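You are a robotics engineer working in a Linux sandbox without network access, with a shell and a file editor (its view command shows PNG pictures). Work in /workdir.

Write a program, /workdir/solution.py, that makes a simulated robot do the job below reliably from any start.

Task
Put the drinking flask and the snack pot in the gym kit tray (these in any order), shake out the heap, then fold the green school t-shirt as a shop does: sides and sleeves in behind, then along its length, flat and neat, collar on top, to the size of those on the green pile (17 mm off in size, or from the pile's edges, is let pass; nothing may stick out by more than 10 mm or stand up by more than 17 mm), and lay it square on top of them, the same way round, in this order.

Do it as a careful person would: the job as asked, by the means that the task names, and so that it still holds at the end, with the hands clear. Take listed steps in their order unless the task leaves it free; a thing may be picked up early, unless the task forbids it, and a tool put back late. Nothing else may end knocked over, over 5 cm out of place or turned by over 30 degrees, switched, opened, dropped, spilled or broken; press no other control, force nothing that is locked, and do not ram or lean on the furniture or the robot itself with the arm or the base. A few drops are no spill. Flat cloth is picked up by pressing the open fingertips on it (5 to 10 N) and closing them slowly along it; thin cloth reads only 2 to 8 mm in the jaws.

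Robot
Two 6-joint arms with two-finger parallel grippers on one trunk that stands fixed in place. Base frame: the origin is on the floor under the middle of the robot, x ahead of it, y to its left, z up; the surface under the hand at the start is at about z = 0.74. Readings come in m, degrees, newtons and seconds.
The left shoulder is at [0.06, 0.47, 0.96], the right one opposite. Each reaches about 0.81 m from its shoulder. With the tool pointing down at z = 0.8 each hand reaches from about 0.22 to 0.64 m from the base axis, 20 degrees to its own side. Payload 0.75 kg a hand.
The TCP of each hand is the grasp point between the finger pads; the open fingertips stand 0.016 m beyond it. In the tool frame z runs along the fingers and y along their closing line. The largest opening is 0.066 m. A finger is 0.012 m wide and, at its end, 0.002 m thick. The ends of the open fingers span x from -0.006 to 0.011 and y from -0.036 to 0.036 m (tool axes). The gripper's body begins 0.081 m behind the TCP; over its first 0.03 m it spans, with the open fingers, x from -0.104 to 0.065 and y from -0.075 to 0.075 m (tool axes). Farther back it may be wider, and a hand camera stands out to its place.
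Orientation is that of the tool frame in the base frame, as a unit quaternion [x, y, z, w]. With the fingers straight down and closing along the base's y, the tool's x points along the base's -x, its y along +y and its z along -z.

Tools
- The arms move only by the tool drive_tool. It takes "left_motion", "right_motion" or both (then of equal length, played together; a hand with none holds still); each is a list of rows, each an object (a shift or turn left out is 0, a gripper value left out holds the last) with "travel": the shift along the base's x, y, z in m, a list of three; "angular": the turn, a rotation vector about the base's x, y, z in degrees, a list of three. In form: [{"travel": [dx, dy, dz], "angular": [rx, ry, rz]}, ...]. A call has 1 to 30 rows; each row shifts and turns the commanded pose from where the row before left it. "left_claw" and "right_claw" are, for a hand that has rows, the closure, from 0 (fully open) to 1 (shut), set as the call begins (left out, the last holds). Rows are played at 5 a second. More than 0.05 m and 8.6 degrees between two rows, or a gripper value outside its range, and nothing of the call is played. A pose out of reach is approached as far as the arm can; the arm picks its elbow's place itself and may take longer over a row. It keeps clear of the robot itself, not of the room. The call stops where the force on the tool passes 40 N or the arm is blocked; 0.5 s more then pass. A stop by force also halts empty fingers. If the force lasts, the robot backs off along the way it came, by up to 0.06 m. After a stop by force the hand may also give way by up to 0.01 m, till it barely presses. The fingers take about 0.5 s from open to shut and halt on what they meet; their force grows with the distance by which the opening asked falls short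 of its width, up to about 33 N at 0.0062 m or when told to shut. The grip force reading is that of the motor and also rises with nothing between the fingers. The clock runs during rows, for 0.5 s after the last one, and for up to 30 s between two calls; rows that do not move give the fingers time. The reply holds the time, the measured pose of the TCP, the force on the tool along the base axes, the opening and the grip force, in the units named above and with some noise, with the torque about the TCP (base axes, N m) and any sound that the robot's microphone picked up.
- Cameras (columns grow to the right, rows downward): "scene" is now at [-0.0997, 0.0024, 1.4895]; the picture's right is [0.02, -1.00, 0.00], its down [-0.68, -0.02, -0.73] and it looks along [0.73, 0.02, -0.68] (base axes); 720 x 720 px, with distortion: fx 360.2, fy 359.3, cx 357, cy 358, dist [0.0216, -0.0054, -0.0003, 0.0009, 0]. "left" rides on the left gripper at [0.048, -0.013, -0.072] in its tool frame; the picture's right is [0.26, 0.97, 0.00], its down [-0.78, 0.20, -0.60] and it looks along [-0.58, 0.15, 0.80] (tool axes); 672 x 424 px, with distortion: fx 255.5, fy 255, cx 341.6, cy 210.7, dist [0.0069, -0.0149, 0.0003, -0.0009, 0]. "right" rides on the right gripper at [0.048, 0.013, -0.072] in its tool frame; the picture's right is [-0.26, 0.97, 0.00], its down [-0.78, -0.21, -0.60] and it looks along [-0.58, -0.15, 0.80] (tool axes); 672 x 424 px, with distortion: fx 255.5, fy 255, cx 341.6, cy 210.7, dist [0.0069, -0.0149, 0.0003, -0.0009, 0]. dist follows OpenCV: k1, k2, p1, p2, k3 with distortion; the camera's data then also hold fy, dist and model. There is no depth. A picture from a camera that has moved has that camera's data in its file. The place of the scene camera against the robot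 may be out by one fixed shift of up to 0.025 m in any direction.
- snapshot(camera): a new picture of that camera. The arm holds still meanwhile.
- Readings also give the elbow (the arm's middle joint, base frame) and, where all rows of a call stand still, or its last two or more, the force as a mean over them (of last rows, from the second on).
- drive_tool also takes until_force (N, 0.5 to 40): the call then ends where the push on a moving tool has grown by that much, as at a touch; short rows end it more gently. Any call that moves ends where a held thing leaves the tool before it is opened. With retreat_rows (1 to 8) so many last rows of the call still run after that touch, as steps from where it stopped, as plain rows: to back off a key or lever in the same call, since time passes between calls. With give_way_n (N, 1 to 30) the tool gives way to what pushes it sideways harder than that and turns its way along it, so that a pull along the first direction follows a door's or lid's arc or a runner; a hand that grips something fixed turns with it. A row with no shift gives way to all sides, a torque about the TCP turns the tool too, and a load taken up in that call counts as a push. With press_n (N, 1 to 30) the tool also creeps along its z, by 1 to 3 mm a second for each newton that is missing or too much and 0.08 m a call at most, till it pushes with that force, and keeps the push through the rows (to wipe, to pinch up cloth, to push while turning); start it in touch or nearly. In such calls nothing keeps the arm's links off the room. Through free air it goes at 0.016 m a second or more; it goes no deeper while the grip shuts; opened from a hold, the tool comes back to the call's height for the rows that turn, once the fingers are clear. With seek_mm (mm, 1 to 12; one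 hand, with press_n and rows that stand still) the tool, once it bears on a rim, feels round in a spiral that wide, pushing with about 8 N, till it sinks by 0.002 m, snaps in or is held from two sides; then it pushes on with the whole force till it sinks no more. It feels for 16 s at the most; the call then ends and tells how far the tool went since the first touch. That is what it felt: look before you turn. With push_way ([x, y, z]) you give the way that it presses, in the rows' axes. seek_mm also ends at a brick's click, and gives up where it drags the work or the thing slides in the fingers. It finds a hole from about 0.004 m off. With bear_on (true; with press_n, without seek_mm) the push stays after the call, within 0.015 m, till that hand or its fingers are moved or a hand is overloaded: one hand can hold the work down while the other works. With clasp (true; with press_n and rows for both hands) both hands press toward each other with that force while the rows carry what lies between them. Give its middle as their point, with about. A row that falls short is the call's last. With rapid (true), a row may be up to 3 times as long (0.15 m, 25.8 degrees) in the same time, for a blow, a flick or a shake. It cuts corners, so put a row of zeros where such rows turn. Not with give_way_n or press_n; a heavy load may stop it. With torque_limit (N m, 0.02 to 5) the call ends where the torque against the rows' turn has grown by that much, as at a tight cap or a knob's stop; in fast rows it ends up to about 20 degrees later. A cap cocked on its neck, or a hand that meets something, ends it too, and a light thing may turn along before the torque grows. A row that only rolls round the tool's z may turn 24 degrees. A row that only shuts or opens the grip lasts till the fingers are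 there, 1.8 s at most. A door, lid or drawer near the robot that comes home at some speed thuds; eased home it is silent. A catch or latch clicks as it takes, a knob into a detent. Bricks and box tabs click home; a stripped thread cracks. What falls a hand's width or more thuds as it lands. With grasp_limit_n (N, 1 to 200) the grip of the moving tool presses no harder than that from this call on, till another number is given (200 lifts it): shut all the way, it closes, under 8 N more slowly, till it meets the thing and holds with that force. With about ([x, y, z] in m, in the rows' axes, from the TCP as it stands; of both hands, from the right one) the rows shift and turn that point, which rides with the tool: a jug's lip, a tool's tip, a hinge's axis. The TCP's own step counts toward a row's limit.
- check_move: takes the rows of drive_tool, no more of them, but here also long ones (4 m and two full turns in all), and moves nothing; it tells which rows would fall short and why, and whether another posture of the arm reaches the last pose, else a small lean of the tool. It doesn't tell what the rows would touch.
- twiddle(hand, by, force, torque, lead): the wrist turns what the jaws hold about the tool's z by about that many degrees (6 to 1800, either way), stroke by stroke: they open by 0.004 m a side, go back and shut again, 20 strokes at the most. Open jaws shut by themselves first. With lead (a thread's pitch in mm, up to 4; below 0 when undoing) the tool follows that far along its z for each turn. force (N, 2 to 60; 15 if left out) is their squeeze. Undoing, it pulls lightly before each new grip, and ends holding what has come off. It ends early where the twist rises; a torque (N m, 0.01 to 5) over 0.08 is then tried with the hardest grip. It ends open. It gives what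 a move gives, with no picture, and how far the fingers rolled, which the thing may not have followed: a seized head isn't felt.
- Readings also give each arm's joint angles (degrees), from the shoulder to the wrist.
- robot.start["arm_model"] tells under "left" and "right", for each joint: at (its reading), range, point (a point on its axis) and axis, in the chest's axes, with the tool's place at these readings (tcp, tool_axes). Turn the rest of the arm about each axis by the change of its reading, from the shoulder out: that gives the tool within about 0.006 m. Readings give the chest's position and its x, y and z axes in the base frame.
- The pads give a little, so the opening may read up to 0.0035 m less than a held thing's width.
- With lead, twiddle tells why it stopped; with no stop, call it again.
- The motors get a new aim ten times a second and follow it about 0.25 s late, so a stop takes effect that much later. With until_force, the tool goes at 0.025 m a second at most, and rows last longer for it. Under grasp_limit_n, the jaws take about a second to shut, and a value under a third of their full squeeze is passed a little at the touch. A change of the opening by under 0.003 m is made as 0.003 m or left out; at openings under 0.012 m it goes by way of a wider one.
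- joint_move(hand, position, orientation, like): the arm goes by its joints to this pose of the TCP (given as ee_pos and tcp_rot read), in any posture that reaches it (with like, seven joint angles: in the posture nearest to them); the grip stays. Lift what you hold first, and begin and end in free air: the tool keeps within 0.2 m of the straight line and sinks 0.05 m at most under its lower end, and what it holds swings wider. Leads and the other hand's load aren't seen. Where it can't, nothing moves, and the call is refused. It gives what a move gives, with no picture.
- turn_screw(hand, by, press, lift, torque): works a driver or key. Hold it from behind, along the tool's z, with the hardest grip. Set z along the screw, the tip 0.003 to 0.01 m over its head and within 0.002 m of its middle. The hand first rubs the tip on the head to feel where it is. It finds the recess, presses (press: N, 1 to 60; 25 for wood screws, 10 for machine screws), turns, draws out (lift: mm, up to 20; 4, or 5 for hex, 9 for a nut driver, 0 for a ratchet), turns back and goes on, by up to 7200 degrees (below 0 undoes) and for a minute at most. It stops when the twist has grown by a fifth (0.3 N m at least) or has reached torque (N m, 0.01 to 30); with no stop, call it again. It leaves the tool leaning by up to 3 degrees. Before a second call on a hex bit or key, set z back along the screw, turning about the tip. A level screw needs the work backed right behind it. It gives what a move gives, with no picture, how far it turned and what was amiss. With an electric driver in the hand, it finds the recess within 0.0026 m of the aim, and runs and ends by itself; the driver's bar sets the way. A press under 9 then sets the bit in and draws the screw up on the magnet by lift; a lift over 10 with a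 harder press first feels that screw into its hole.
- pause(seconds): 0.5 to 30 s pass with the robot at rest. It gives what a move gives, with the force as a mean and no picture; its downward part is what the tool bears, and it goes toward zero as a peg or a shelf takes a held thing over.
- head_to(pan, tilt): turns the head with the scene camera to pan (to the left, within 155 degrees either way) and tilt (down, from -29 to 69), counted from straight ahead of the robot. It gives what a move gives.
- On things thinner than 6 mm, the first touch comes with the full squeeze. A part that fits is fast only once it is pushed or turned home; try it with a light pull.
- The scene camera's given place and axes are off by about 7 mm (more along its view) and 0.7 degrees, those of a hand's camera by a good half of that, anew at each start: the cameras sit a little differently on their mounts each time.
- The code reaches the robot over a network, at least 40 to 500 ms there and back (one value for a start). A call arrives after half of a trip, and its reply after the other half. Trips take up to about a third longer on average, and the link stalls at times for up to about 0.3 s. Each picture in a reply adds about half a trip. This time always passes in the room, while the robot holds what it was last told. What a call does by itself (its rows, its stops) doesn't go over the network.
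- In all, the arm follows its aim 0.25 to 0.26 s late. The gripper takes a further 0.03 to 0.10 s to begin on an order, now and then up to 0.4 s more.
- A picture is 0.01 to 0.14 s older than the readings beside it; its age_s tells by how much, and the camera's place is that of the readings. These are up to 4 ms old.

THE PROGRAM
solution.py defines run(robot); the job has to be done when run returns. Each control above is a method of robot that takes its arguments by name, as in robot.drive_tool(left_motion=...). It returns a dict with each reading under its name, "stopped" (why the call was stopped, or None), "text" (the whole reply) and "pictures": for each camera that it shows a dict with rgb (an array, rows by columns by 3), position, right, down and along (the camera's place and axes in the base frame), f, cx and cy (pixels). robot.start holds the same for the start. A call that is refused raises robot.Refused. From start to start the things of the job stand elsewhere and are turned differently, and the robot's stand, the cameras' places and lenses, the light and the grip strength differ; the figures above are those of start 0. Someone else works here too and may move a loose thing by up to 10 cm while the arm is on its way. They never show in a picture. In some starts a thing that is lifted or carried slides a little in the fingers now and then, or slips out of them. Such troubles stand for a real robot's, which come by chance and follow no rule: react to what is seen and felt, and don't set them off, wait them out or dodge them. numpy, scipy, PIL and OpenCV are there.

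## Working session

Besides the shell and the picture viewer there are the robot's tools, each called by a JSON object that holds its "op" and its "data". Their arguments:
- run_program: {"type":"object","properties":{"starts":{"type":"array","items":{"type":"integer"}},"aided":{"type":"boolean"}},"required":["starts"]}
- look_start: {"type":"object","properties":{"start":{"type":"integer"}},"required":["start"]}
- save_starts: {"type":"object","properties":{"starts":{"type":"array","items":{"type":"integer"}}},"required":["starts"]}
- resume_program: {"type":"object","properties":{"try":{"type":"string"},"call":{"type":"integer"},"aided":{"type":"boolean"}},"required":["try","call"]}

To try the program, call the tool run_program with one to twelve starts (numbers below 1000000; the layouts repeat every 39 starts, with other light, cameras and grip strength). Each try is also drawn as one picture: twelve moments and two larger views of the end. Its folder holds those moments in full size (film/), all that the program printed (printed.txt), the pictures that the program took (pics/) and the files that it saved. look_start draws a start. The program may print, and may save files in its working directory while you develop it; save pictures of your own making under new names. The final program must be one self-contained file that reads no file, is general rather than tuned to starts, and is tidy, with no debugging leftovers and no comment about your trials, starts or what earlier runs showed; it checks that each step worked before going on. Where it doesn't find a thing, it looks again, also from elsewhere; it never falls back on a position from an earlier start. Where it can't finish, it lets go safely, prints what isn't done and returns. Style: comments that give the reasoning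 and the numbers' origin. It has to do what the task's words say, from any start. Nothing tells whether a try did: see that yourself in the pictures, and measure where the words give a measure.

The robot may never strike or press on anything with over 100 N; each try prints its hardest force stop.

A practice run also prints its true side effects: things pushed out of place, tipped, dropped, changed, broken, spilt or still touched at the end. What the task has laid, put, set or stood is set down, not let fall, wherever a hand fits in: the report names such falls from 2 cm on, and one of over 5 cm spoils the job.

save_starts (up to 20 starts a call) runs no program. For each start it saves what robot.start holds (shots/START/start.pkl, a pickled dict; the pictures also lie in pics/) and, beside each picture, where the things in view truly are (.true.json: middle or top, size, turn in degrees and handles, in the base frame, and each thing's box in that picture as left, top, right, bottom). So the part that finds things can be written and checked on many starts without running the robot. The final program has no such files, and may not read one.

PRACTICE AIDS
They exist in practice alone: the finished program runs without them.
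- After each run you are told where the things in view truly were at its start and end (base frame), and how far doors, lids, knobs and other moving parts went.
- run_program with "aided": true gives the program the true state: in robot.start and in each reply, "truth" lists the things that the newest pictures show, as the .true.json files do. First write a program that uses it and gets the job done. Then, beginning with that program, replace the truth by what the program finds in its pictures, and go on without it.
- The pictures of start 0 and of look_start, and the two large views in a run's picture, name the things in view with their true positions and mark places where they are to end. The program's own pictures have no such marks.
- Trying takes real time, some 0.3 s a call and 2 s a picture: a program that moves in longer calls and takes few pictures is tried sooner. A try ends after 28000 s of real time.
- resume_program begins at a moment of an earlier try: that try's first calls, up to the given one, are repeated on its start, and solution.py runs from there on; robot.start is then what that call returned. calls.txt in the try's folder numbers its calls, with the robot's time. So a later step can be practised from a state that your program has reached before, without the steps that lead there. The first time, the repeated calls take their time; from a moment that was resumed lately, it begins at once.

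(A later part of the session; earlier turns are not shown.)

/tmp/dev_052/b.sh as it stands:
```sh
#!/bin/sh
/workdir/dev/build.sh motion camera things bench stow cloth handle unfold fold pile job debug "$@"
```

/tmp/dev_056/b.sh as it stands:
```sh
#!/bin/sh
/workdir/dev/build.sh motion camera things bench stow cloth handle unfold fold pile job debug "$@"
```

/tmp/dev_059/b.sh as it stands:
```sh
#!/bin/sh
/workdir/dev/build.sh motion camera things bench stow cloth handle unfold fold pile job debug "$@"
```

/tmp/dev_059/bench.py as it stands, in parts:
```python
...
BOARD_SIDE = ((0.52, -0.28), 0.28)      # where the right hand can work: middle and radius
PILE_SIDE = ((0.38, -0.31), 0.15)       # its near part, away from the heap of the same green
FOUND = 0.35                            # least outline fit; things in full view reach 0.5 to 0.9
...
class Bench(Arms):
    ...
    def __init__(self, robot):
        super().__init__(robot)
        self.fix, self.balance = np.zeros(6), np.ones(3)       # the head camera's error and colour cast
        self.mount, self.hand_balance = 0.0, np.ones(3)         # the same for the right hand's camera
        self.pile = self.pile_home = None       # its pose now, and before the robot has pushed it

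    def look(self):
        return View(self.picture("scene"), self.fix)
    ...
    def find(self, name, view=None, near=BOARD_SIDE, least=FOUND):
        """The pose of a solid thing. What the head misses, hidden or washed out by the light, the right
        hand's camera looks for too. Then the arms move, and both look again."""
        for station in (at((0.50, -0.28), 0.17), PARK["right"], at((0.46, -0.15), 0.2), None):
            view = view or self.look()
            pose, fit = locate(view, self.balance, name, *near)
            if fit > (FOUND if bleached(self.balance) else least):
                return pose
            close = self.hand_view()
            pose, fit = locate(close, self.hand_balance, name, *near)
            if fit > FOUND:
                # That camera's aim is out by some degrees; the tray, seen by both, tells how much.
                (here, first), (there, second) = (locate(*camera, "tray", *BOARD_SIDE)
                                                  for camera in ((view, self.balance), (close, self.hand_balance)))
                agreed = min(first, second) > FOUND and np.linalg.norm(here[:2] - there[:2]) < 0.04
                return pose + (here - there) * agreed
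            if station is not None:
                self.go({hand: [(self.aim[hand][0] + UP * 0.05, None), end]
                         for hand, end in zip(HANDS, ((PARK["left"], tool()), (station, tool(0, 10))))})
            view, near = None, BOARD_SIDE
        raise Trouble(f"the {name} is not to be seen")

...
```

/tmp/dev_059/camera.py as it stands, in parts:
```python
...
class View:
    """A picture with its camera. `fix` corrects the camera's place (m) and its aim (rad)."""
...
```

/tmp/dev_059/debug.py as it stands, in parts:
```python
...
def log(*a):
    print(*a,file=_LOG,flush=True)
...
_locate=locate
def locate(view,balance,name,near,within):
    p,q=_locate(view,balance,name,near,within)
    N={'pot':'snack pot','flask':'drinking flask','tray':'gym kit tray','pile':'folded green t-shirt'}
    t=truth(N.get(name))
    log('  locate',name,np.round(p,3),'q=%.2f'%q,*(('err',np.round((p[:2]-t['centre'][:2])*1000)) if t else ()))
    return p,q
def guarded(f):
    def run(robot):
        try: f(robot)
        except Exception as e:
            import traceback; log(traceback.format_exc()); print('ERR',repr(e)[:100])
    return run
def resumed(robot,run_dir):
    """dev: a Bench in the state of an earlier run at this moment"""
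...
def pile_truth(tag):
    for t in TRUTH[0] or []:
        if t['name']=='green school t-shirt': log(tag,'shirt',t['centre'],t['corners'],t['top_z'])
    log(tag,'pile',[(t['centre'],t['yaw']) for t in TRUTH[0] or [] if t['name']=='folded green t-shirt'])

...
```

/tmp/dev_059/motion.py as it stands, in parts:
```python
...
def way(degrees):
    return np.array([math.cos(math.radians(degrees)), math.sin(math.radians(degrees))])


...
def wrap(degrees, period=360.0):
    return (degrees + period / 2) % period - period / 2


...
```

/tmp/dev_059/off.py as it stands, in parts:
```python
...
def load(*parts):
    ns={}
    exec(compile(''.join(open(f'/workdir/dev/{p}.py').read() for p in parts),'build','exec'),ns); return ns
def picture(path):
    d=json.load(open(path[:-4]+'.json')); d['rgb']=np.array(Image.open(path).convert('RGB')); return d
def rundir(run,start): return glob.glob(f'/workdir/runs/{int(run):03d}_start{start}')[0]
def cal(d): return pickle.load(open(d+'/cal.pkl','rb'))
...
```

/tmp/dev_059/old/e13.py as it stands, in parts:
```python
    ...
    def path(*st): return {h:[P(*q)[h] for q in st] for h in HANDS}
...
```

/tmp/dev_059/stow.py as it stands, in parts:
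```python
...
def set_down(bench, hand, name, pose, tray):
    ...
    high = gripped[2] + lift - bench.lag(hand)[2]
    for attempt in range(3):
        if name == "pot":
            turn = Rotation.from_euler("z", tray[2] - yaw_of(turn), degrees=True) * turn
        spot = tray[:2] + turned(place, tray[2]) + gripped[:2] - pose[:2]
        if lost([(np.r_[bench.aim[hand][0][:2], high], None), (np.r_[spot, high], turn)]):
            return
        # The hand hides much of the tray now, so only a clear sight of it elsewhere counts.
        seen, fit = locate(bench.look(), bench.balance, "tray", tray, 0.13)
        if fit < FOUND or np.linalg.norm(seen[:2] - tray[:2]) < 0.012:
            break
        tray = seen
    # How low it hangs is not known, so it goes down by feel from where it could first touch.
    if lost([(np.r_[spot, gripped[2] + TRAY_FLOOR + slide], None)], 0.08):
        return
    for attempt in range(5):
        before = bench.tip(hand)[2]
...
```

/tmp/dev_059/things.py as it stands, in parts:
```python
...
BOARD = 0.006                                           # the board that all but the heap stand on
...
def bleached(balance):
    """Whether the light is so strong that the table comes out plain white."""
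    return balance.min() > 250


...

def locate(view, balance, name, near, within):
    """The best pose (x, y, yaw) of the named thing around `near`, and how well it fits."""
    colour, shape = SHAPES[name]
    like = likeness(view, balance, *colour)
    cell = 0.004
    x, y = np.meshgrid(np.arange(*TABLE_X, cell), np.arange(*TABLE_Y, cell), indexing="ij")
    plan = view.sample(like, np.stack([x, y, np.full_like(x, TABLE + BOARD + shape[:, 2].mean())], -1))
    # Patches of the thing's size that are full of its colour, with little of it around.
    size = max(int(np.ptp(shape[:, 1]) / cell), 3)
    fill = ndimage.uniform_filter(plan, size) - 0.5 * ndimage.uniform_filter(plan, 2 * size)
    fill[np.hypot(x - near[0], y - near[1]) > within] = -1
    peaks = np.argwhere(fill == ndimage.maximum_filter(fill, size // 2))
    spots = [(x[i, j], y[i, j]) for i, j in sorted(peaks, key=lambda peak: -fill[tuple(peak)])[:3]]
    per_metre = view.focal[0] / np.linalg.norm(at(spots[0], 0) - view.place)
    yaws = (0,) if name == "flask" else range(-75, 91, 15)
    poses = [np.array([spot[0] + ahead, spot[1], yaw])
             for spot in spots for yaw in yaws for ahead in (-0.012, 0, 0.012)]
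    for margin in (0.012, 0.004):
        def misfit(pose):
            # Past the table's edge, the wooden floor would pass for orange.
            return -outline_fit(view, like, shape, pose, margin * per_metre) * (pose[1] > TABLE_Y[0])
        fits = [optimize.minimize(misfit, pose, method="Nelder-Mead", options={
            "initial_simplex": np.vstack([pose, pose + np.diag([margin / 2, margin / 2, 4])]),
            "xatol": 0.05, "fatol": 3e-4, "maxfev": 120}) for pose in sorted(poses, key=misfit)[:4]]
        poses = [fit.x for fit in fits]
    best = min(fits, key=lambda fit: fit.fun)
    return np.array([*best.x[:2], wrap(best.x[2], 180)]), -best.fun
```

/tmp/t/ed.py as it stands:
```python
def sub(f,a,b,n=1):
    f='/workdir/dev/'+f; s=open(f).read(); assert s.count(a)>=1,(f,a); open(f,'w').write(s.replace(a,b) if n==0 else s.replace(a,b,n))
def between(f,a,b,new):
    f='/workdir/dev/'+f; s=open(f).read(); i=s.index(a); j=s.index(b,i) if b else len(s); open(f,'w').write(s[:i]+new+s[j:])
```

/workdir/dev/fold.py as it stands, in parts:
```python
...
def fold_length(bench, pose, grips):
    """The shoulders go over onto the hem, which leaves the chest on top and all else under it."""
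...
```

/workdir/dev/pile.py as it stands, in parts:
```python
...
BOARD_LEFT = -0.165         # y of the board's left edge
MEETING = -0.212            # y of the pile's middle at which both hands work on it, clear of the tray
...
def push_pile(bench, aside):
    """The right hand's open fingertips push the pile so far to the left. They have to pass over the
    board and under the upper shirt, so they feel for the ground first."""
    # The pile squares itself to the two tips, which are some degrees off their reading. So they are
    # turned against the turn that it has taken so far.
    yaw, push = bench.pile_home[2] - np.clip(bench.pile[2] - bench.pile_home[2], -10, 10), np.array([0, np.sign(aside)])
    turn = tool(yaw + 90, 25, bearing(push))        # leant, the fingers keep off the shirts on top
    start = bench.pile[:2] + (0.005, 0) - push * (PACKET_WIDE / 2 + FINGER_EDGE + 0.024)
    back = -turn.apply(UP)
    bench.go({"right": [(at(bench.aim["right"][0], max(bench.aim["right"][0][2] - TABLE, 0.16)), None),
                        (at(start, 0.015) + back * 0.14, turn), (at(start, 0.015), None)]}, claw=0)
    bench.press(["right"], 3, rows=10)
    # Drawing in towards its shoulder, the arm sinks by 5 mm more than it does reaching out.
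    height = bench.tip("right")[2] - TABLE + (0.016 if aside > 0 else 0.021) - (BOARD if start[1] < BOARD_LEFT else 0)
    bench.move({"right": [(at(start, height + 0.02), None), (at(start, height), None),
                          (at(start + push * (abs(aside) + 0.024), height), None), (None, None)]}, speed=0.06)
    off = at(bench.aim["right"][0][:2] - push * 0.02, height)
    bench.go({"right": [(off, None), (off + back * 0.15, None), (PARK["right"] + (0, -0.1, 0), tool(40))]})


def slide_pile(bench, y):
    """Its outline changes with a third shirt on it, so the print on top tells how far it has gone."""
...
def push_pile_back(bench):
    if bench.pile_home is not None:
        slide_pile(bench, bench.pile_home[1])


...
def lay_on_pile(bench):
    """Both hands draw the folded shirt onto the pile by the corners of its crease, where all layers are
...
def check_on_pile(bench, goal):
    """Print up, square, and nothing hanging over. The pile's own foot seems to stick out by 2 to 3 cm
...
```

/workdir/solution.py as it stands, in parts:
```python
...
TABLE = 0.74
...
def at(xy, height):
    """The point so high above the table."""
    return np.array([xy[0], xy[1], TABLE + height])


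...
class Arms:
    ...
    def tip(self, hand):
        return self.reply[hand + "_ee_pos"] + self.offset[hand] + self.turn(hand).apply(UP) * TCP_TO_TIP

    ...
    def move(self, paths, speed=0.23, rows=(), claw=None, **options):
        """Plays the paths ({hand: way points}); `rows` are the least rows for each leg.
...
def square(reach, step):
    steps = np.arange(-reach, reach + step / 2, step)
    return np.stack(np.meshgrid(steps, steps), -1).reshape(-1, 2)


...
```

```bash
cd /workdir/runs; grep -n "locate\|pic \|APART" 059_start110/log.txt | head -90; cat /tmp/t/chk.py | head -30; ls /workdir/shots | wc -l; ls /tmp/t | tr '\n' ' '
```

```text
2:  pic 003_scene.png
4:  pic 005_scene.png
5:  pic 006_right.png
7:  pic 008_scene.png
8:  locate tray [ 0.605 -0.371 -1.598] q=0.80
9:  locate pot [ 0.564 -0.243 -2.34 ] q=0.83
10:  locate flask [ 0.657 -0.248  0.335] q=0.60
12:  pic 010_scene.png
13:  locate pot [ 0.564 -0.243 -2.449] q=0.83
14:  locate tray [  0.597  -0.379 -89.198] q=0.41
16:  pic 012_right.png
17:APART pot [0.0127 0.0018]
22:  pic 018_scene.png
23:  locate tray [ 0.605 -0.371 -1.688] q=0.63
30:  pic 027_scene.png
31:  locate flask [ 0.657 -0.248  0.322] q=0.61
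32:  locate tray [ 0.605 -0.37  -2.28 ] q=0.80
34:  pic 029_right.png
35:APART flask [-0.0043  0.0038]
40:  pic 035_scene.png
41:  locate tray [ 0.605 -0.37  -1.94 ] q=0.79
48:  pic 044_scene.png
49:  locate tray [  0.767  -0.289 -21.144] q=0.27
50:  pic 045_right.png
51:  locate tray [  0.815  -0.311 -87.821] q=0.26
53:  pic 047_scene.png
54:  locate tray [  0.782  -0.277 -83.277] q=0.18
55:  pic 048_right.png
56:  locate tray [  0.835  -0.318 -20.821] q=0.24
58:  pic 050_scene.png
59:  locate tray [  0.764  -0.289 -21.659] q=0.27
60:  pic 051_right.png
61:  locate tray [ 0.601 -0.371 89.205] q=0.42
62:  locate tray [  0.764  -0.289 -21.659] q=0.27
63:  locate tray [ 0.601 -0.371 89.205] q=0.42
64:  locate pot [  0.584  -0.346 -86.385] q=0.76
65:  locate flask [ 0.669 -0.353 -4.185] q=0.51
67:  pic 053_scene.png
68:  locate flask [ 0.669 -0.353 -3.843] q=0.49
69:  locate tray [  0.764  -0.289 -21.57 ] q=0.26
70:  pic 054_right.png
71:  locate tray [  0.805  -0.316 -12.463] q=0.27
73:  pic 056_scene.png
74:  locate tray [ 0.594 -0.412 88.745] q=0.18
75:  pic 057_right.png
76:  locate tray [  0.83   -0.308 -21.117] q=0.25
78:  pic 059_scene.png
79:  locate tray [  0.765  -0.289 -21.169] q=0.27
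80:  pic 060_right.png
81:  locate tray [  0.821  -0.321 -10.947] q=0.27
83:  pic 062_scene.png
84:  locate tray [  0.594  -0.419 -23.851] q=0.19
85:  pic 063_right.png
86:  locate tray [  0.812  -0.281 -78.936] q=0.22
import numpy; numpy.set_printoptions(suppress=True,linewidth=200)
import sys,re,glob,os; sys.path.insert(0,'/workdir/dev')
from off import *
ns=load('motion','camera','things','bench','stow','cloth','handle','unfold','fold'); ns['log']=lambda *a:0
globals().update({k:ns[k] for k in ns if not k.startswith('__')})
ims=[];Ls=[]
for d in sorted(sum((glob.glob('/workdir/runs/'+r+'_*') for r in '051,052,056'.split(',')),[])):
    if not os.path.exists(d+'/pile.pkl'): continue
    c=cal(d); last=None; pile=pickle.load(open(d+'/pile.pkl','rb')); P={p['file']:p for p in pickle.load(open(d+'/pics.pkl','rb'))}
    L=open(d+'/log.txt').read().split('\n')
    for i,line in enumerate(L):
        m=re.match(r'  pic (\d+_scene.png)',line)
        if m: last=m.group(1)
        if line.startswith('FLAT True') and L[i+1].startswith('SIDE2'):
            pose=np.array(eval(re.search(r'\[[^\]]*\]',line).group(0))); a=[np.array([float(x) for x in l.split('[')[1].split(']')[0].split()]) for l in L[i+1:i+3] if l.startswith('SIDE2')]
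            nxt=[l for l in L[i:] if l.startswith(('TROUBLE','CHECK'))][:1]
            if len(a)==2: print(d[-11:],'dist %.3f'%np.linalg.norm(a[0]-a[1]),a[0],line.split('astray')[1][:5],nxt and nxt[0][:50])
        if line.startswith('AGAIN'):
            v=View(picture(f'{d}/pics/{last}'),c[0]); cl=Cloth(v,c[2],pile,0.005); r=P[last]['reply']
            grips=np.array([(np.array(r[h+'_ee_pos'])+c[1][h]+Rotation.from_quat(r[h+'_tcp_rot']).apply(UP)*0.016)[:2] for h in HANDS])
            mis=0; e=[p for p in fresh_ends(cl,*grips) if in_reach('left',p)]
            g=np.stack(np.meshgrid(np.arange(0.76,0.2,-0.002),np.arange(0.46,-0.22,-0.002),indexing='ij'),-1)
            im=v.sample(v.rgb,np.dstack([g,np.full(g.shape[:2],TABLE+0.005)])).copy()
            for k,(x,y) in enumerate(e[:3]): cv2.circle(im,(int((0.46-y)/0.002),int((0.76-x)/0.002)),7-2*k,[(255,0,0),(255,255,0),(0,0,255)][k],2)
            ims.append(Image.fromarray(im)); Ls.append(d[-11:]+' %.4f'%mis)
mont(ims,6,'/tmp/p.png',Ls)
79
a1.py a2.py a3.py a4.py all.py allp.py bulge.py chk.py close.py close2.py crop.py d1.py d11.py d12.py d13.py d14.py d15.py d16.py d17.py d2.py d3.py d4.py d5.py dry.log dry.py dry2.py dry3.py dry4.py dry5.py dry6.py dry7.py e.py e38.py e40.py e41.py e50.py e52.py e52b.py ed.py edges.py eg.py ends.py endv.py endv2.py expo.py face.py fin.py fl2.py fl3.py flats.py h2.py hang.py hv.py hv2.py hv3.py ik.py lastv.py len2.py letters.py lock oldends.py pics pics.pkl pile.py prt.py ps.py r1.py reach.py replay.py rr.py s44.py s44b.py sag.py sc.py sc2.py seen.pkl seq.py sides.py st.py states.pkl sun.py sun2.py sunocc.py t1.py tv.py zs.py 
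```

```bash
cd /workdir/dev; cp things.py /tmp/t/things_old.py; python3 - <<'E'
exec(open('/tmp/t/ed.py').read())
sub('things.py','''def locate(view, balance, name, near, within):
    """The best pose (x, y, yaw) of the named thing around `near`, and how well it fits."""''','''def locate(view, balance, name, near, within, last=None):
    """The best pose (x, y, yaw) of the named thing around `near`, and how well it fits. The pose where it
    was `last` seen is tried too: a tray that is full, or partly hidden, shows little of its colour."""''')
sub('things.py','''key=lambda peak: -fill[tuple(peak)])[:3]]''','''key=lambda peak: -fill[tuple(peak)])[:5]]''')
sub('things.py','''    poses = [np.array([spot[0] + ahead, spot[1], yaw])
             for spot in spots for yaw in yaws for ahead in (-0.012, 0, 0.012)]
''','''    shifts = square(0.024, 0.012) if name == "tray" else [(ahead, 0) for ahead in (-0.012, 0, 0.012)]
    poses = [np.r_[np.add(spot, shift), yaw] for spot in spots for yaw in yaws for shift in shifts]
    if last is not None:
        poses.append(last)
''')
sub('bench.py','''        self.pile = self.pile_home = None       # its pose now, and before the robot has pushed it
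''','''        self.pile = self.pile_home = None       # its pose now, and before the robot has pushed it
        self.last_seen = {}                     # where the head has last seen each solid thing
''')
sub('bench.py','''            pose, fit = locate(view, self.balance, name, *near)
            if fit > (FOUND if bleached(self.balance) else least):
                return pose
''','''            pose, fit = locate(view, self.balance, name, *near, self.last_seen.get(name))
            if fit > (FOUND if bleached(self.balance) else least):
                self.last_seen[name] = pose
                return pose
''')
sub('bench.py','''            pose, fit = locate(close, self.hand_balance, name, *near)
''','''            pose, fit = locate(close, self.hand_balance, name, *near, self.last_seen.get(name))
''')
sub('bench.py','''(locate(*camera, "tray", *BOARD_SIDE)
''','''(locate(*camera, "tray", *BOARD_SIDE, self.last_seen.get("tray"))
''')
sub('stow.py','''"tray", tray, 0.13)''','''"tray", tray, 0.13, tray)''')
sub('debug.py','''def locate(view,balance,name,near,within):
    p,q=_locate(view,balance,name,near,within)''','''def locate(view,balance,name,near,within,last=None):
    p,q=_locate(view,balance,name,near,within,last)''')
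between('pile.py','''    # Drawing in towards its shoulder''','''    off = at(bench.aim''','''    # Higher than 10 mm over the board, they climb the rounded edge of the lowest shirt and jam on it.
    # Drawing in towards its shoulder, the arm sinks by 9 mm within 5 cm, so there its command rises.
    height = bench.tip("right")[2] - TABLE + 0.012 - (BOARD if start[1] < BOARD_LEFT else 0)
    stroke, rise = abs(aside) + 0.024, 0.009 * (aside < 0)
    stations = ((0, 0.02), (0, 0.4 * rise), (min(stroke - 0.01, 0.05), rise), (stroke, rise), (stroke, rise))
    bench.move({"right": [(at(start + push * far, height + above), None) for far, above in stations]}, speed=0.06)
''')
sub('pile.py','''    off = at(bench.aim["right"][0][:2] - push * 0.02, height)''','''    off = at(bench.aim["right"][0][:2] - push * 0.02, height + rise)''')
E
cat m1.py e1.py e2.py; head -30 /workdir/runs/057_start64/log.txt | cut -c1-170; tail -3 /workdir/runs/057_start64/log.txt | cut -c1-200; tail -30 /workdir/runs/057_start64/solution.py; cat /workdir/runs/059_start110/pics/044_scene.json | head -3 | cut -c1-100; ls /workdir/shots/0 /workdir/shots/0/pics
```

```text
run=guarded(run)

def turn_page(bench,pose,half,V):
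    yaw=wrap(pose[2]-180)
    def follow(frame, stations, speed, **k):
        carry(bench, {hand: [(at(on_shirt(frame, (ahead, half * SIDE[hand])), height), corner_turn(hand, yaw, lean, swing))
                             for ahead, height, lean, swing in stations] for hand in HANDS}, speed=speed, **k)
    held = np.r_[(bench.spot("left") + bench.spot("right")) / 2, yaw]
    follow(held, [(0, 0.02, 18, 135)], 0.1)
    height=0.1
    follow(held, [(min(0.255 - held[0], 0), height, 20 + 100 * height, 128)], 0.1)
    cloth = see_shirt(bench, 0.008)
    drawn = cloth.rear(pose)
    hem = np.r_[on_shirt(pose, (drawn, cloth.sides(pose, drawn + np.array([0.03, 0.06])).mean())), yaw]
    log('HEM', np.round(hem, 3), 'half', round(half, 3))
    exec(open('/workdir/dev/variant.txt').read(), dict(globals(), **locals()))
    wipe_off(bench, {hand: way(yaw + 40 * SIDE[hand]) for hand in HANDS},
             {hand: (PARK[hand], tool(-20 * SIDE[hand])) for hand in HANDS}, rise=0.008)
    try: see_packet(bench)
    except Trouble as t: log('TROUBLE',t)
    t=truth(); log('TIPS',np.round(in_shirt(hem,np.array(t['own_corners'])),3).tolist(),'neck',np.round(in_shirt(hem,t['neck']),3),'top',t['top_z'],'size',t.get('size'))
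    bench.go({"left": [(at((0.55, 0.26), 0.09), tool(-90, 40))]}, claw=0); bench.picture("left")

def run(robot):
    b=resumed(robot,'052_start64')
    turn_page(b,np.array([0.65,0.022,176.391]),0.073,0)
run=guarded(run)

def run(robot):
    if robot.start['clock']>200:
        b=resumed(robot,'052_start64')
        global take_hold
        real=take_hold; take_hold=lambda *a,**k:None
        pose=np.array([0.65,0.022,176.391]); d=way(86.4)*0.088
        fold_length(b,pose,{'left':(d,),'right':(-d,)}); take_hold=real
        try: check_on_pile(b,lay_on_pile(b))
        except Trouble as t: log('TROUBLE',t)
        lay_aside(b); fetch(b); b.look(); b.pile=b.find("pile", near=PILE_SIDE); push_pile_back(b); b.look(); pile_truth('END')
        log(loose_ends(see_shirt(b,0.012)))
    else:
        b=resumed(robot,'056_start36')
        src=open('/workdir/dev/fold.py').read(); src=src[src.index('def first_side'):src.index('def second_side')]
        src=src.replace('''        face_down = lay_by_side(bench, collar_hand)
''','''        face_down = lay_by_side(bench, collar_hand) if attempt else False
''').replace('        wipe_off(','        if not attempt: hem,yaw=np.array([0.279,-0.093]),90\n        else: wipe_off(').replace('range(5)','range(2)')
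        exec(src,globals())
        r=first_side(b,'right','left'); log('OK')
run=guarded(run)
resume at 225.0 ['arm_model', 'chest axes', 'chest position', 'clock']
[  28|226.2] fold_length  L [0.258 0.122 0.759] e=[-7  2 -1] l=16 F=[ 6 -8 -5] w=3.5 R [ 0.253 -0.032  0.754] e=[-3 -6 -6] l=17 F=[ 5 11 -5] w=4.3
[  46|228.1] fold_length  L [0.255 0.122 0.84 ] e=[-5  2  0] l=28 F=[ 6 -8 -3] w=3.4 R [ 0.248 -0.028  0.834] e=[-2 -3 -6] l=29 F=[ 5 10 -3] w=4.2
  pic 162_scene.png [[0.617, 0.052, 0.757], [0.597, 0.022, 0.746], [0.273, 0.092, 0.811], [0.298, -0.006, 0.805]] [0.233, 0.054, 0.849] open 0.45 top 0.86
HEM [ 0.607  0.019 -3.609] half 0.073
[  85|231.4] fold_length  L [0.635 0.085 0.761] e=[-13  -4  -4] l=45 F=[-13   4   6] w=3.4 R [ 0.631 -0.056  0.762] e=[-8  1 -3] l=46 F=[-10  -6   4] w=4.2
  pic 164_scene.png [[0.642, 0.048, 0.749], [0.621, 0.022, 0.744], [0.64, 0.055, 0.757], [0.599, -0.02, 0.749]] [0.648, 0.029, 0.788] open 0.24 top 0.798
SHORT 0.0087
[ 101|232.9] fold_length  L [0.648 0.085 0.761] e=[-14  -3  -4] l=45 F=[-13   5   5] w=3.4 R [ 0.644 -0.056  0.761] e=[-9  2 -4] l=46 F=[-15  -9   4] w=4.2
[ 112|234.3] grip         L [0.654 0.092 0.76 ] e=[-8  3 -3] l=45 F=[-14   7   5] w=16.4 R [ 0.649 -0.062  0.76 ] e=[-3 -5 -4] l=46 F=[-9 -7  4] w=16.2
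[ 123|237.9] wipe_off     L [0.328 0.4   0.967] e=[-2  0  7] l=2 F=[ 9 -2  1] w=16.4 R [ 0.33  -0.418  0.964] e=[0 2 4] l=1 F=[8 2 0] w=16.2
  pic 168_scene.png [[0.653, 0.047, 0.747], [0.633, 0.021, 0.745], [0.654, 0.053, 0.755], [0.61, -0.02, 0.749]] [0.694, 0.02, 0.742] open 0.28 top 0.772
  sun 0.8
PACKET [ 0.464  0.034 -7.677] 0.227 [0.178 0.176 0.176 0.177 0.176 0.175 0.184] sun [-0.107 -0.005] 2293 bulge 0.002
  pic 169_scene.png [[0.653, 0.047, 0.747], [0.633, 0.021, 0.745], [0.654, 0.053, 0.755], [0.61, -0.02, 0.749]] [0.694, 0.02, 0.742] open 0.28 top 0.772
  locate pile [ 0.373 -0.306 -0.175] q=0.57 err [-8.  9.]
  pic 170_scene.png [[0.653, 0.047, 0.747], [0.633, 0.021, 0.745], [0.654, 0.053, 0.755], [0.61, -0.02, 0.749]] [0.694, 0.02, 0.742] open 0.28 top 0.772
  sun 0.94
[ 133|243.3] push_pile    R [ 0.379 -0.432  0.764] e=[ 1 -1  9] l=26 F=[2 0 3] w=65.9
[ 136|246.1] press        R [ 0.378 -0.431  0.751] e=[ 0  0 -4] l=26 F=[ 1 -1  3] w=65.9
[ 143|250.3] push_pile    R [ 0.382 -0.316  0.764] e=[  4 -11   3] l=26 F=[-3 -8 10] w=65.9
[ 147|253.5] push_pile    R [ 0.329 -0.517  0.955] e=[-1  3 -5] l=2 F=[ 0  0 -6] w=65.9
  pic 176_scene.png [[0.653, 0.047, 0.747], [0.633, 0.021, 0.745], [0.654, 0.053, 0.755], [0.61, -0.02, 0.749]] [0.694, 0.02, 0.742] open 0.28 top 0.772
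  sun 0.94
SLID [ 0.378 -0.212 -0.996] to -0.212 home [ 0.373 -0.306 -0.175]
   shirt [0.576, 0.019, 0.752] [[0.469, -0.053, 0.748], [0.684, -0.079, 0.748], [0.685, 0.1, 0.752], [0.477, 0.111, 0.756]] 0.772
   pile [([0.384, -0.218, 0.778], -88.0), ([0.393, -0.226, 0.755], -89.0)]
  pic 177_scene.png [[0.653, 0.047, 0.747], [0.633, 0.021, 0.745], [0.654, 0.053, 0.755], [0.61, -0.02, 0.749]] [0.694, 0.02, 0.742] open 0.28 top 0.772
  sun 0.8
PACKET [ 0.464  0.034 -7.769] 0.227 [0.178 0.176 0.175 0.177 0.177 0.173 0.184] sun [-0.106 -0.005] 2323 bulge 0.002
END pile [([0.382, -0.315, 0.777], -98.0), ([0.388, -0.328, 0.756], -98.0)]
  pic 216_scene.png [[0.349, 0.053, 0.741], [0.422, 0.105, 0.748], [0.397, 0.097, 0.787], [0.362, 0.118, 0.745]] [0.495, 0.081, 0.748] open 0.18 top 0.819
[array([0.34139657, 0.13914828])]
    pickle.dump(STATES,open('states.pkl','wb'))
def pile_truth(tag):
    for t in TRUTH[0] or []:
        if t['name']=='green school t-shirt': log(tag,'shirt',t['centre'],t['corners'],t['top_z'])
    log(tag,'pile',[(t['centre'],t['yaw']) for t in TRUTH[0] or [] if t['name']=='folded green t-shirt'])

def inspect(b):
    b.go({'right':[(at(b.pile[:2]+(-0.01,-0.013),0.27),tool(0,-22)),(None,None),(None,None)]},claw=0); b.picture('right')
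    b.park(['right']); b.look(); pile_truth('END')

def run(robot):
    if robot.start['clock']>200:
        b=resumed(robot,'052_start64')
        global take_hold
        real=take_hold; take_hold=lambda *a,**k:None
        pose=np.array([0.65,0.022,176.391]); d=way(86.4)*0.088
        fold_length(b,pose,{'left':(d,),'right':(-d,)}); take_hold=real
        try: check_on_pile(b,lay_on_pile(b))
        except Trouble as t: log('TROUBLE',t)
        lay_aside(b); fetch(b); b.look(); b.pile=b.find("pile", near=PILE_SIDE); push_pile_back(b); b.look(); pile_truth('END')
        log(loose_ends(see_shirt(b,0.012)))
    else:
        b=resumed(robot,'056_start36')
        src=open('/workdir/dev/fold.py').read(); src=src[src.index('def first_side'):src.index('def second_side')]
        src=src.replace('''        face_down = lay_by_side(bench, collar_hand)
''','''        face_down = lay_by_side(bench, collar_hand) if attempt else False
''').replace('        wipe_off(','        if not attempt: hem,yaw=np.array([0.279,-0.093]),90\n        else: wipe_off(').replace('range(5)','range(2)')
        exec(src,globals())
        r=first_side(b,'right','left'); log('OK')
run=guarded(run)
{"position": [-0.1022, -0.0, 1.4856], "right": [0.0, -1.0, 0.0], "down": [-0.7069, 0.0, -0.7073], "a
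/workdir/shots/0:
pics
start.pkl

/workdir/shots/0/pics:
000_left.json
000_left.png
000_left.true.json
000_right.json
000_right.png
000_right.true.json
000_scene.json
000_scene.png
000_scene.true.json
```

```bash
cd /workdir/dev; cat > /tmp/t/tray.py <<'E'
import numpy; numpy.set_printoptions(suppress=True,linewidth=200,precision=3)
import sys,re,glob,os,time; sys.path.insert(0,'/workdir/dev')
from off import *
ns=load('motion','camera','things','bench'); globals().update({k:ns[k] for k in ns if not k.startswith('__')})
d=rundir(59,110); c=cal(d)
for f in ('010','018','044','047','050','053','056','062'):
    v=View(picture(f'{d}/pics/{f}_scene.png'),c[0]); t=time.time()
    print(f,locate(v,c[2],'tray',*BOARD_SIDE),round(time.time()-t,1),locate(v,c[2],'tray',*BOARD_SIDE,np.array([0.605,-0.371,-1.6])))
# agreement with logged results
n=0;bad=0
for d in sorted(glob.glob('/workdir/runs/059_*')):
    c=cal(d); last=None; seen={}
    for line in open(d+'/log.txt'):
        m=re.match(r'  pic (\d+_\w+.png)',line)
        if m: last=m.group(1)
        m=re.match(r'  locate (\w+) \[(.*?)\] q=([\d.]+)',line)
        if m and 'scene' in last and '110' not in d:
            old=np.array([float(x) for x in m[2].split()]); v=View(picture(f'{d}/pics/{last}'),c[0])
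            p,q=locate(v,c[2],m[1],*(PILE_SIDE if m[1]=='pile' else BOARD_SIDE),seen.get(m[1])); n+=1
            if q>0.35: seen[m[1]]=p
            if np.linalg.norm(p[:2]-old[:2])>0.004 or (m[1]!='flask' and abs(wrap(p[2]-old[2],180))>4): print(d[-3:],last,m[1],old,m[3],'->',p,round(q,2))
print(n)
E
time python3 /tmp/t/tray.py
cat > e3.py <<'E'

def run(robot):
    b=resumed(robot,'052_start64')
    global take_hold
    real=take_hold; take_hold=lambda *a,**k:None
    pose=np.array([0.65,0.022,176.391]); d=way(86.4)*0.088
    fold_length(b,pose,{'left':(d,),'right':(-d,)}); take_hold=real
    pile_truth('BEFORE')
    try: check_on_pile(b,lay_on_pile(b))
    except Trouble as t: log('TROUBLE',t)
    push_pile_back(b)
    slide_pile(b,MEETING); push_pile_back(b)
run=guarded(run)
E
./b.sh e3
```

```text
010 (array([ 0.606, -0.371, -1.748]), np.float64(0.5547687885428951)) 0.4 (array([ 0.606, -0.371, -1.748]), np.float64(0.5547687885428951))
018 (array([ 0.605, -0.371, -1.686]), np.float64(0.6333160827002474)) 0.4 (array([ 0.605, -0.371, -1.703]), np.float64(0.6333017915869948))
044 (array([ 0.605, -0.37 , -1.583]), np.float64(0.6615190267551625)) 0.4 (array([ 0.605, -0.37 , -1.583]), np.float64(0.6615190267551625))
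047 (array([ 0.605, -0.37 , -1.235]), np.float64(0.5950338407496426)) 0.4 (array([ 0.605, -0.37 , -1.208]), np.float64(0.5950499213928708))
050 (array([ 0.605, -0.37 , -1.547]), np.float64(0.6579846574135457)) 0.4 (array([ 0.605, -0.37 , -1.53 ]), np.float64(0.657976235375088))
053 (array([ 0.604, -0.37 , -1.849]), np.float64(0.6612213241620587)) 0.4 (array([ 0.604, -0.37 , -1.849]), np.float64(0.6612213241620587))
056 (array([ 0.595, -0.38 , 88.323]), np.float64(0.3701573502286843)) 0.4 (array([ 0.605, -0.37 , -1.648]), np.float64(0.5447756213388998))
062 (array([ 0.602, -0.38 , 89.238]), np.float64(0.3605854224793957)) 0.3 (array([ 0.61 , -0.371, -2.138]), np.float64(0.5564671789346696))
102 010_scene.png tray [ 0.629 -0.413  2.523] 0.16 -> [ 0.625 -0.365  2.677] 0.57
104 043_scene.png tray [  0.614  -0.344 -86.642] 0.40 -> [ 0.625 -0.351  4.309] 0.64
104 045_scene.png tray [  0.613  -0.344 -86.657] 0.42 -> [ 0.624 -0.351  4.211] 0.65
104 049_scene.png tray [  0.613  -0.344 -86.717] 0.42 -> [ 0.624 -0.351  4.285] 0.64
104 069_scene.png tray [  0.614  -0.344 -85.974] 0.40 -> [ 0.625 -0.351  4.742] 0.64
104 071_scene.png tray [  0.613  -0.344 -86.55 ] 0.41 -> [ 0.624 -0.351  4.187] 0.64
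104 075_scene.png tray [  0.613  -0.344 -86.617] 0.41 -> [ 0.624 -0.351  4.143] 0.64
104 093_scene.png tray [  0.615  -0.343 -85.838] 0.41 -> [ 0.626 -0.351  4.501] 0.63
106 043_scene.png tray [ 0.609 -0.385 87.911] 0.37 -> [ 0.617 -0.377 -2.711] 0.56
108 043_scene.png tray [ 0.807 -0.353 -6.23 ] 0.33 -> [ 0.605 -0.348 -0.555] 0.64
111 010_scene.png tray [  0.618  -0.395 -84.872] 0.22 -> [ 0.623 -0.354  0.509] 0.53
178
real	0m54.069s
user	0m52.696s
sys	0m1.151s
```

{"op": "resume_program", "data": {"try": "052_start64", "call": 129, "aided": true}}

```text
start 64: the program ran to its end; ended at 334 s after 49 calls; force stops 0; side effects: none; picture: runs/060_start64/film.png
truly, at the start (base frame, m): drinking flask middle [0.66, -0.23, 0.797], turned -89.0 degrees; gym tray top [0.62, -0.358, 0.75], turned -89.0 degrees; snack pot middle [0.572, -0.231, 0.762], turned -89.0 degrees; green school t-shirt middle [0.463, 0.159, 0.772], its own corners (two of the hem, then the upper outer ends) [[0.384, 0.155, 0.741], [0.456, 0.163, 0.741], [0.512, 0.061, 0.741], [0.408, 0.236, 0.741]], the middle of its top edge [0.547, 0.137, 0.745], 20% lying open; folded green t-shirt middle [0.381, -0.315, 0.777], turned -88.0 degrees; folded green t-shirt middle [0.391, -0.31, 0.756], turned -90.0 degrees; pile board middle [0.481, -0.308, 0.743], turned -89.0 degrees; gym kit tray middle [0.62, -0.358, 0.761], turned -89.0 degrees
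truly, at the end (base frame, m): drinking flask middle [0.651, -0.325, 0.801], turned -89.0 degrees; gym tray top [0.62, -0.357, 0.75], turned -89.0 degrees; snack pot middle [0.591, -0.356, 0.782], turned -92.0 degrees; green school t-shirt middle [0.367, -0.305, 0.799], its own corners (two of the hem, then the upper outer ends) [[0.449, -0.273, 0.796], [0.432, -0.301, 0.793], [0.438, -0.269, 0.805], [0.406, -0.341, 0.796]], the middle of its top edge [0.485, -0.301, 0.786], 28% lying open; folded green t-shirt middle [0.364, -0.315, 0.777], turned -97.0 degrees; folded green t-shirt middle [0.387, -0.322, 0.756], turned -97.0 degrees; pile board middle [0.481, -0.308, 0.743], turned -89.0 degrees; gym kit tray middle [0.62, -0.357, 0.761], turned -89.0 degrees
```

```bash
cd /workdir/runs; grep -v "^  pic\|  sun" 060_start64/log.txt | cut -c1-230 | sed -n '8,200p'
```

```text
[  73|234.1] grip         L [0.654 0.092 0.76 ] e=[-9  3 -4] l=45 F=[-13   7   5] w=16.4 R [ 0.65  -0.062  0.759] e=[-4 -5 -5] l=46 F=[-12  -9   4] w=16.2
[  83|237.7] wipe_off     L [0.329 0.4   0.967] e=[-1  0  7] l=1 F=[ 9 -2  1] w=16.4 R [ 0.33  -0.418  0.964] e=[0 2 4] l=1 F=[8 2 0] w=16.2
BEFORE shirt [0.563, 0.019, 0.754] [[0.459, -0.056, 0.749], [0.653, -0.055, 0.771], [0.65, 0.101, 0.754], [0.467, 0.11, 0.755]] 0.798
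BEFORE pile [([0.391, -0.31, 0.756], -90.0), ([0.381, -0.315, 0.777], -88.0)]
PACKET [ 0.466  0.032 -7.127] 0.226 [0.177 0.178 0.176 0.177 0.175 0.178 0.188] sun [-0.107 -0.006] 1771 bulge 0.0015
  locate pile [ 0.373 -0.306 -0.167] q=0.57 err [-8.  9.]
[  94|243.4] push_pile    R [ 0.379 -0.431  0.764] e=[ 1 -1  9] l=26 F=[ 2 -1  3] w=65.9
[  96|246.2] press        R [ 0.377 -0.431  0.75 ] e=[-1  0 -5] l=26 F=[0 0 4] w=65.9
[ 102|250.6] push_pile    R [ 0.379 -0.313  0.76 ] e=[ 1 -9  4] l=26 F=[-3 -4  6] w=65.9
[ 105|253.8] push_pile    R [ 0.329 -0.518  0.956] e=[-1  2 -4] l=2 F=[ 0  0 -6] w=65.9
SLID [ 0.378 -0.21  -2.963] to -0.212 home [ 0.373 -0.306 -0.167]
   shirt [0.578, 0.019, 0.752] [[0.472, -0.056, 0.748], [0.685, -0.081, 0.746], [0.687, 0.104, 0.748], [0.481, 0.11, 0.754]] 0.774
   pile [([0.385, -0.216, 0.777], -91.0), ([0.393, -0.222, 0.755], -93.0)]
PACKET [ 0.466  0.033 -7.302] 0.226 [0.177 0.176 0.175 0.177 0.175 0.178 0.188] sun [-0.107 -0.006] 1787 bulge 0.0017
[ 118|259.9] press_on     L [0.493 0.106 0.776] e=[-5  4  6] l=12 F=[ 3 -1  3] w=59.6 R [ 0.478 -0.044  0.768] e=[-1 -2 -2] l=13 F=[-1  0  4] w=60.1
[ 124|261.2] press_on     L [0.494 0.103 0.744] e=[-9  6  1] l=12 F=[-12   8   5] w=59.6 R [ 0.477 -0.045  0.746] e=[-3 -4 -4] l=12 F=[-12 -10   4] w=60.1
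[ 139|263.0] press        L [0.495 0.103 0.743] e=[-8  6  0] l=12 F=[-7  6 10] w=60.3 R [ 0.479 -0.043  0.744] e=[-1 -3 -6] l=13 F=[-8 -7 10] w=60.1
[ 156|265.1] grip         L [0.493 0.095 0.744] e=[-10  -2   6] l=13 F=[-10   6   6] w=5.3 R [ 0.481 -0.038  0.746] e=[1 3 7] l=14 F=[4 4 9] w=6.9
END below [ 0.368 -0.209 -0.743] goal [ 0.369 -0.218 -0.743] end [ 0.301 -0.213 -0.015] span 0.133 skew 2.2
[ 230|273.8] lay_on_pile  L [ 0.318 -0.143  0.797] e=[ -8   4 -15] l=28 F=[ 10 -19  -4] w=4.9 R [ 0.323 -0.288  0.813] e=[-3  1  1] l=22 F=[ 8  6 -4] w=6.2
STEER -0.0294 0.0001 -1.9 held [ 0.078 -0.006]
[ 252|276.1] lay_on_pile  L [ 0.293 -0.141  0.802] e=[ -7   5 -18] l=28 F=[  9 -20  -5] w=4.8 R [ 0.294 -0.284  0.806] e=[-2  0  2] l=22 F=[ 8  4 -2] w=6.2
STEER -0.0033 -0.0013 -0.3 held [ 0.079 -0.005]
[ 269|277.9] grip         L [ 0.293 -0.141  0.802] e=[ -7   5 -17] l=28 F=[  7 -14  -4] w=21.8 R [ 0.295 -0.284  0.806] e=[-1 -1  3] l=22 F=[5 1 0] w=22.3
[ 279|279.9] lay_on_pile  L [ 0.27  -0.114  0.876] e=[ -6   7 -23] l=27 F=[ 1  0 -7] w=21.8 R [ 0.265 -0.311  0.881] e=[-6 -2 -2] l=22 F=[-1  0 -6] w=22.3
[ 284|285.0] park         L [0.321 0.399 0.961] e=[-9 -1  1] l=1 F=[-4  1 -4] w=65.9 R [ 0.327 -0.42   0.96 ] e=[-3  0  0] l=0 F=[-7 -1 -4] w=65.5
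CHECK print 1558 [0.002 0.001] -5.7 beyond [-0.026 -0.01  -0.    -0.001]
LAID shirt [0.37, -0.213, 0.799] [[0.268, -0.137, 0.805], [0.273, -0.299, 0.803], [0.485, -0.304, 0.787], [0.462, -0.111, 0.794]] 0.819
LAID pile [([0.369, -0.222, 0.777], -93.0), ([0.393, -0.223, 0.756], -93.0)]
[ 293|290.8] push_pile    R [ 0.383 -0.087  0.755] e=[ 0 -2  0] l=24 F=[2 4 3] w=65.5
[ 296|293.6] press        R [ 0.382 -0.088  0.742] e=[ -1  -2 -13] l=24 F=[-12 -15  10] w=65.1
[ 320|298.0] push_pile    R [ 0.378 -0.215  0.753] e=[ -5  -1 -10] l=25 F=[ 9 11 -6] w=65.5
[ 331|301.6] push_pile    R [ 0.331 -0.522  0.959] e=[ 1 -2 -1] l=1 F=[ 8 -2  0] w=65.5
SLID [ 0.377 -0.31  -5.022] to -0.306 home [ 0.373 -0.306 -0.167]
   shirt [0.37, -0.311, 0.799] [[0.269, -0.232, 0.805], [0.27, -0.394, 0.803], [0.481, -0.406, 0.786], [0.465, -0.212, 0.795]] 0.82
   pile [([0.368, -0.32, 0.777], -94.0), ([0.391, -0.323, 0.756], -94.0)]
[ 341|306.0] push_pile    R [ 0.382 -0.435  0.759] e=[0 0 4] l=26 F=[ 3 -2  3] w=65.5
[ 344|308.8] press        R [ 0.38  -0.435  0.747] e=[-2  0 -8] l=26 F=[0 0 5] w=65.5
[ 371|313.3] push_pile    R [ 0.377 -0.308  0.752] e=[-5 -3 -1] l=26 F=[-5 -2  4] w=65.5
[ 376|316.8] push_pile    R [ 0.325 -0.517  0.954] e=[-5  3 -6] l=2 F=[ 0  0 -6] w=65.5
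SLID [ 0.378 -0.202 -0.504] to -0.212 home [ 0.373 -0.306 -0.167]
   shirt [0.368, -0.206, 0.799] [[0.259, -0.138, 0.804], [0.278, -0.299, 0.803], [0.489, -0.288, 0.786], [0.452, -0.096, 0.793]] 0.82
   pile [([0.367, -0.217, 0.777], -87.0), ([0.393, -0.212, 0.753], -88.0)]
[ 387|322.7] push_pile    R [ 0.384 -0.078  0.756] e=[0 0 1] l=24 F=[2 4 2] w=65.5
[ 390|325.5] press        R [ 0.382 -0.081  0.741] e=[ -1  -3 -14] l=25 F=[-11 -14  10] w=65.2
[ 419|330.1] push_pile    R [ 0.378 -0.211  0.755] e=[-5  3 -7] l=25 F=[ 8 12 -5] w=65.5
[ 430|333.7] push_pile    R [ 0.331 -0.517  0.962] e=[1 3 2] l=1 F=[ 8 -1  0] w=65.5
SLID [ 0.375 -0.303 -9.243] to -0.306 home [ 0.373 -0.306 -0.167]
   shirt [0.367, -0.305, 0.799] [[0.271, -0.22, 0.804], [0.263, -0.382, 0.803], [0.473, -0.405, 0.786], [0.47, -0.217, 0.797]] 0.821
   pile [([0.364, -0.315, 0.777], -97.0), ([0.387, -0.322, 0.756], -97.0)]
```

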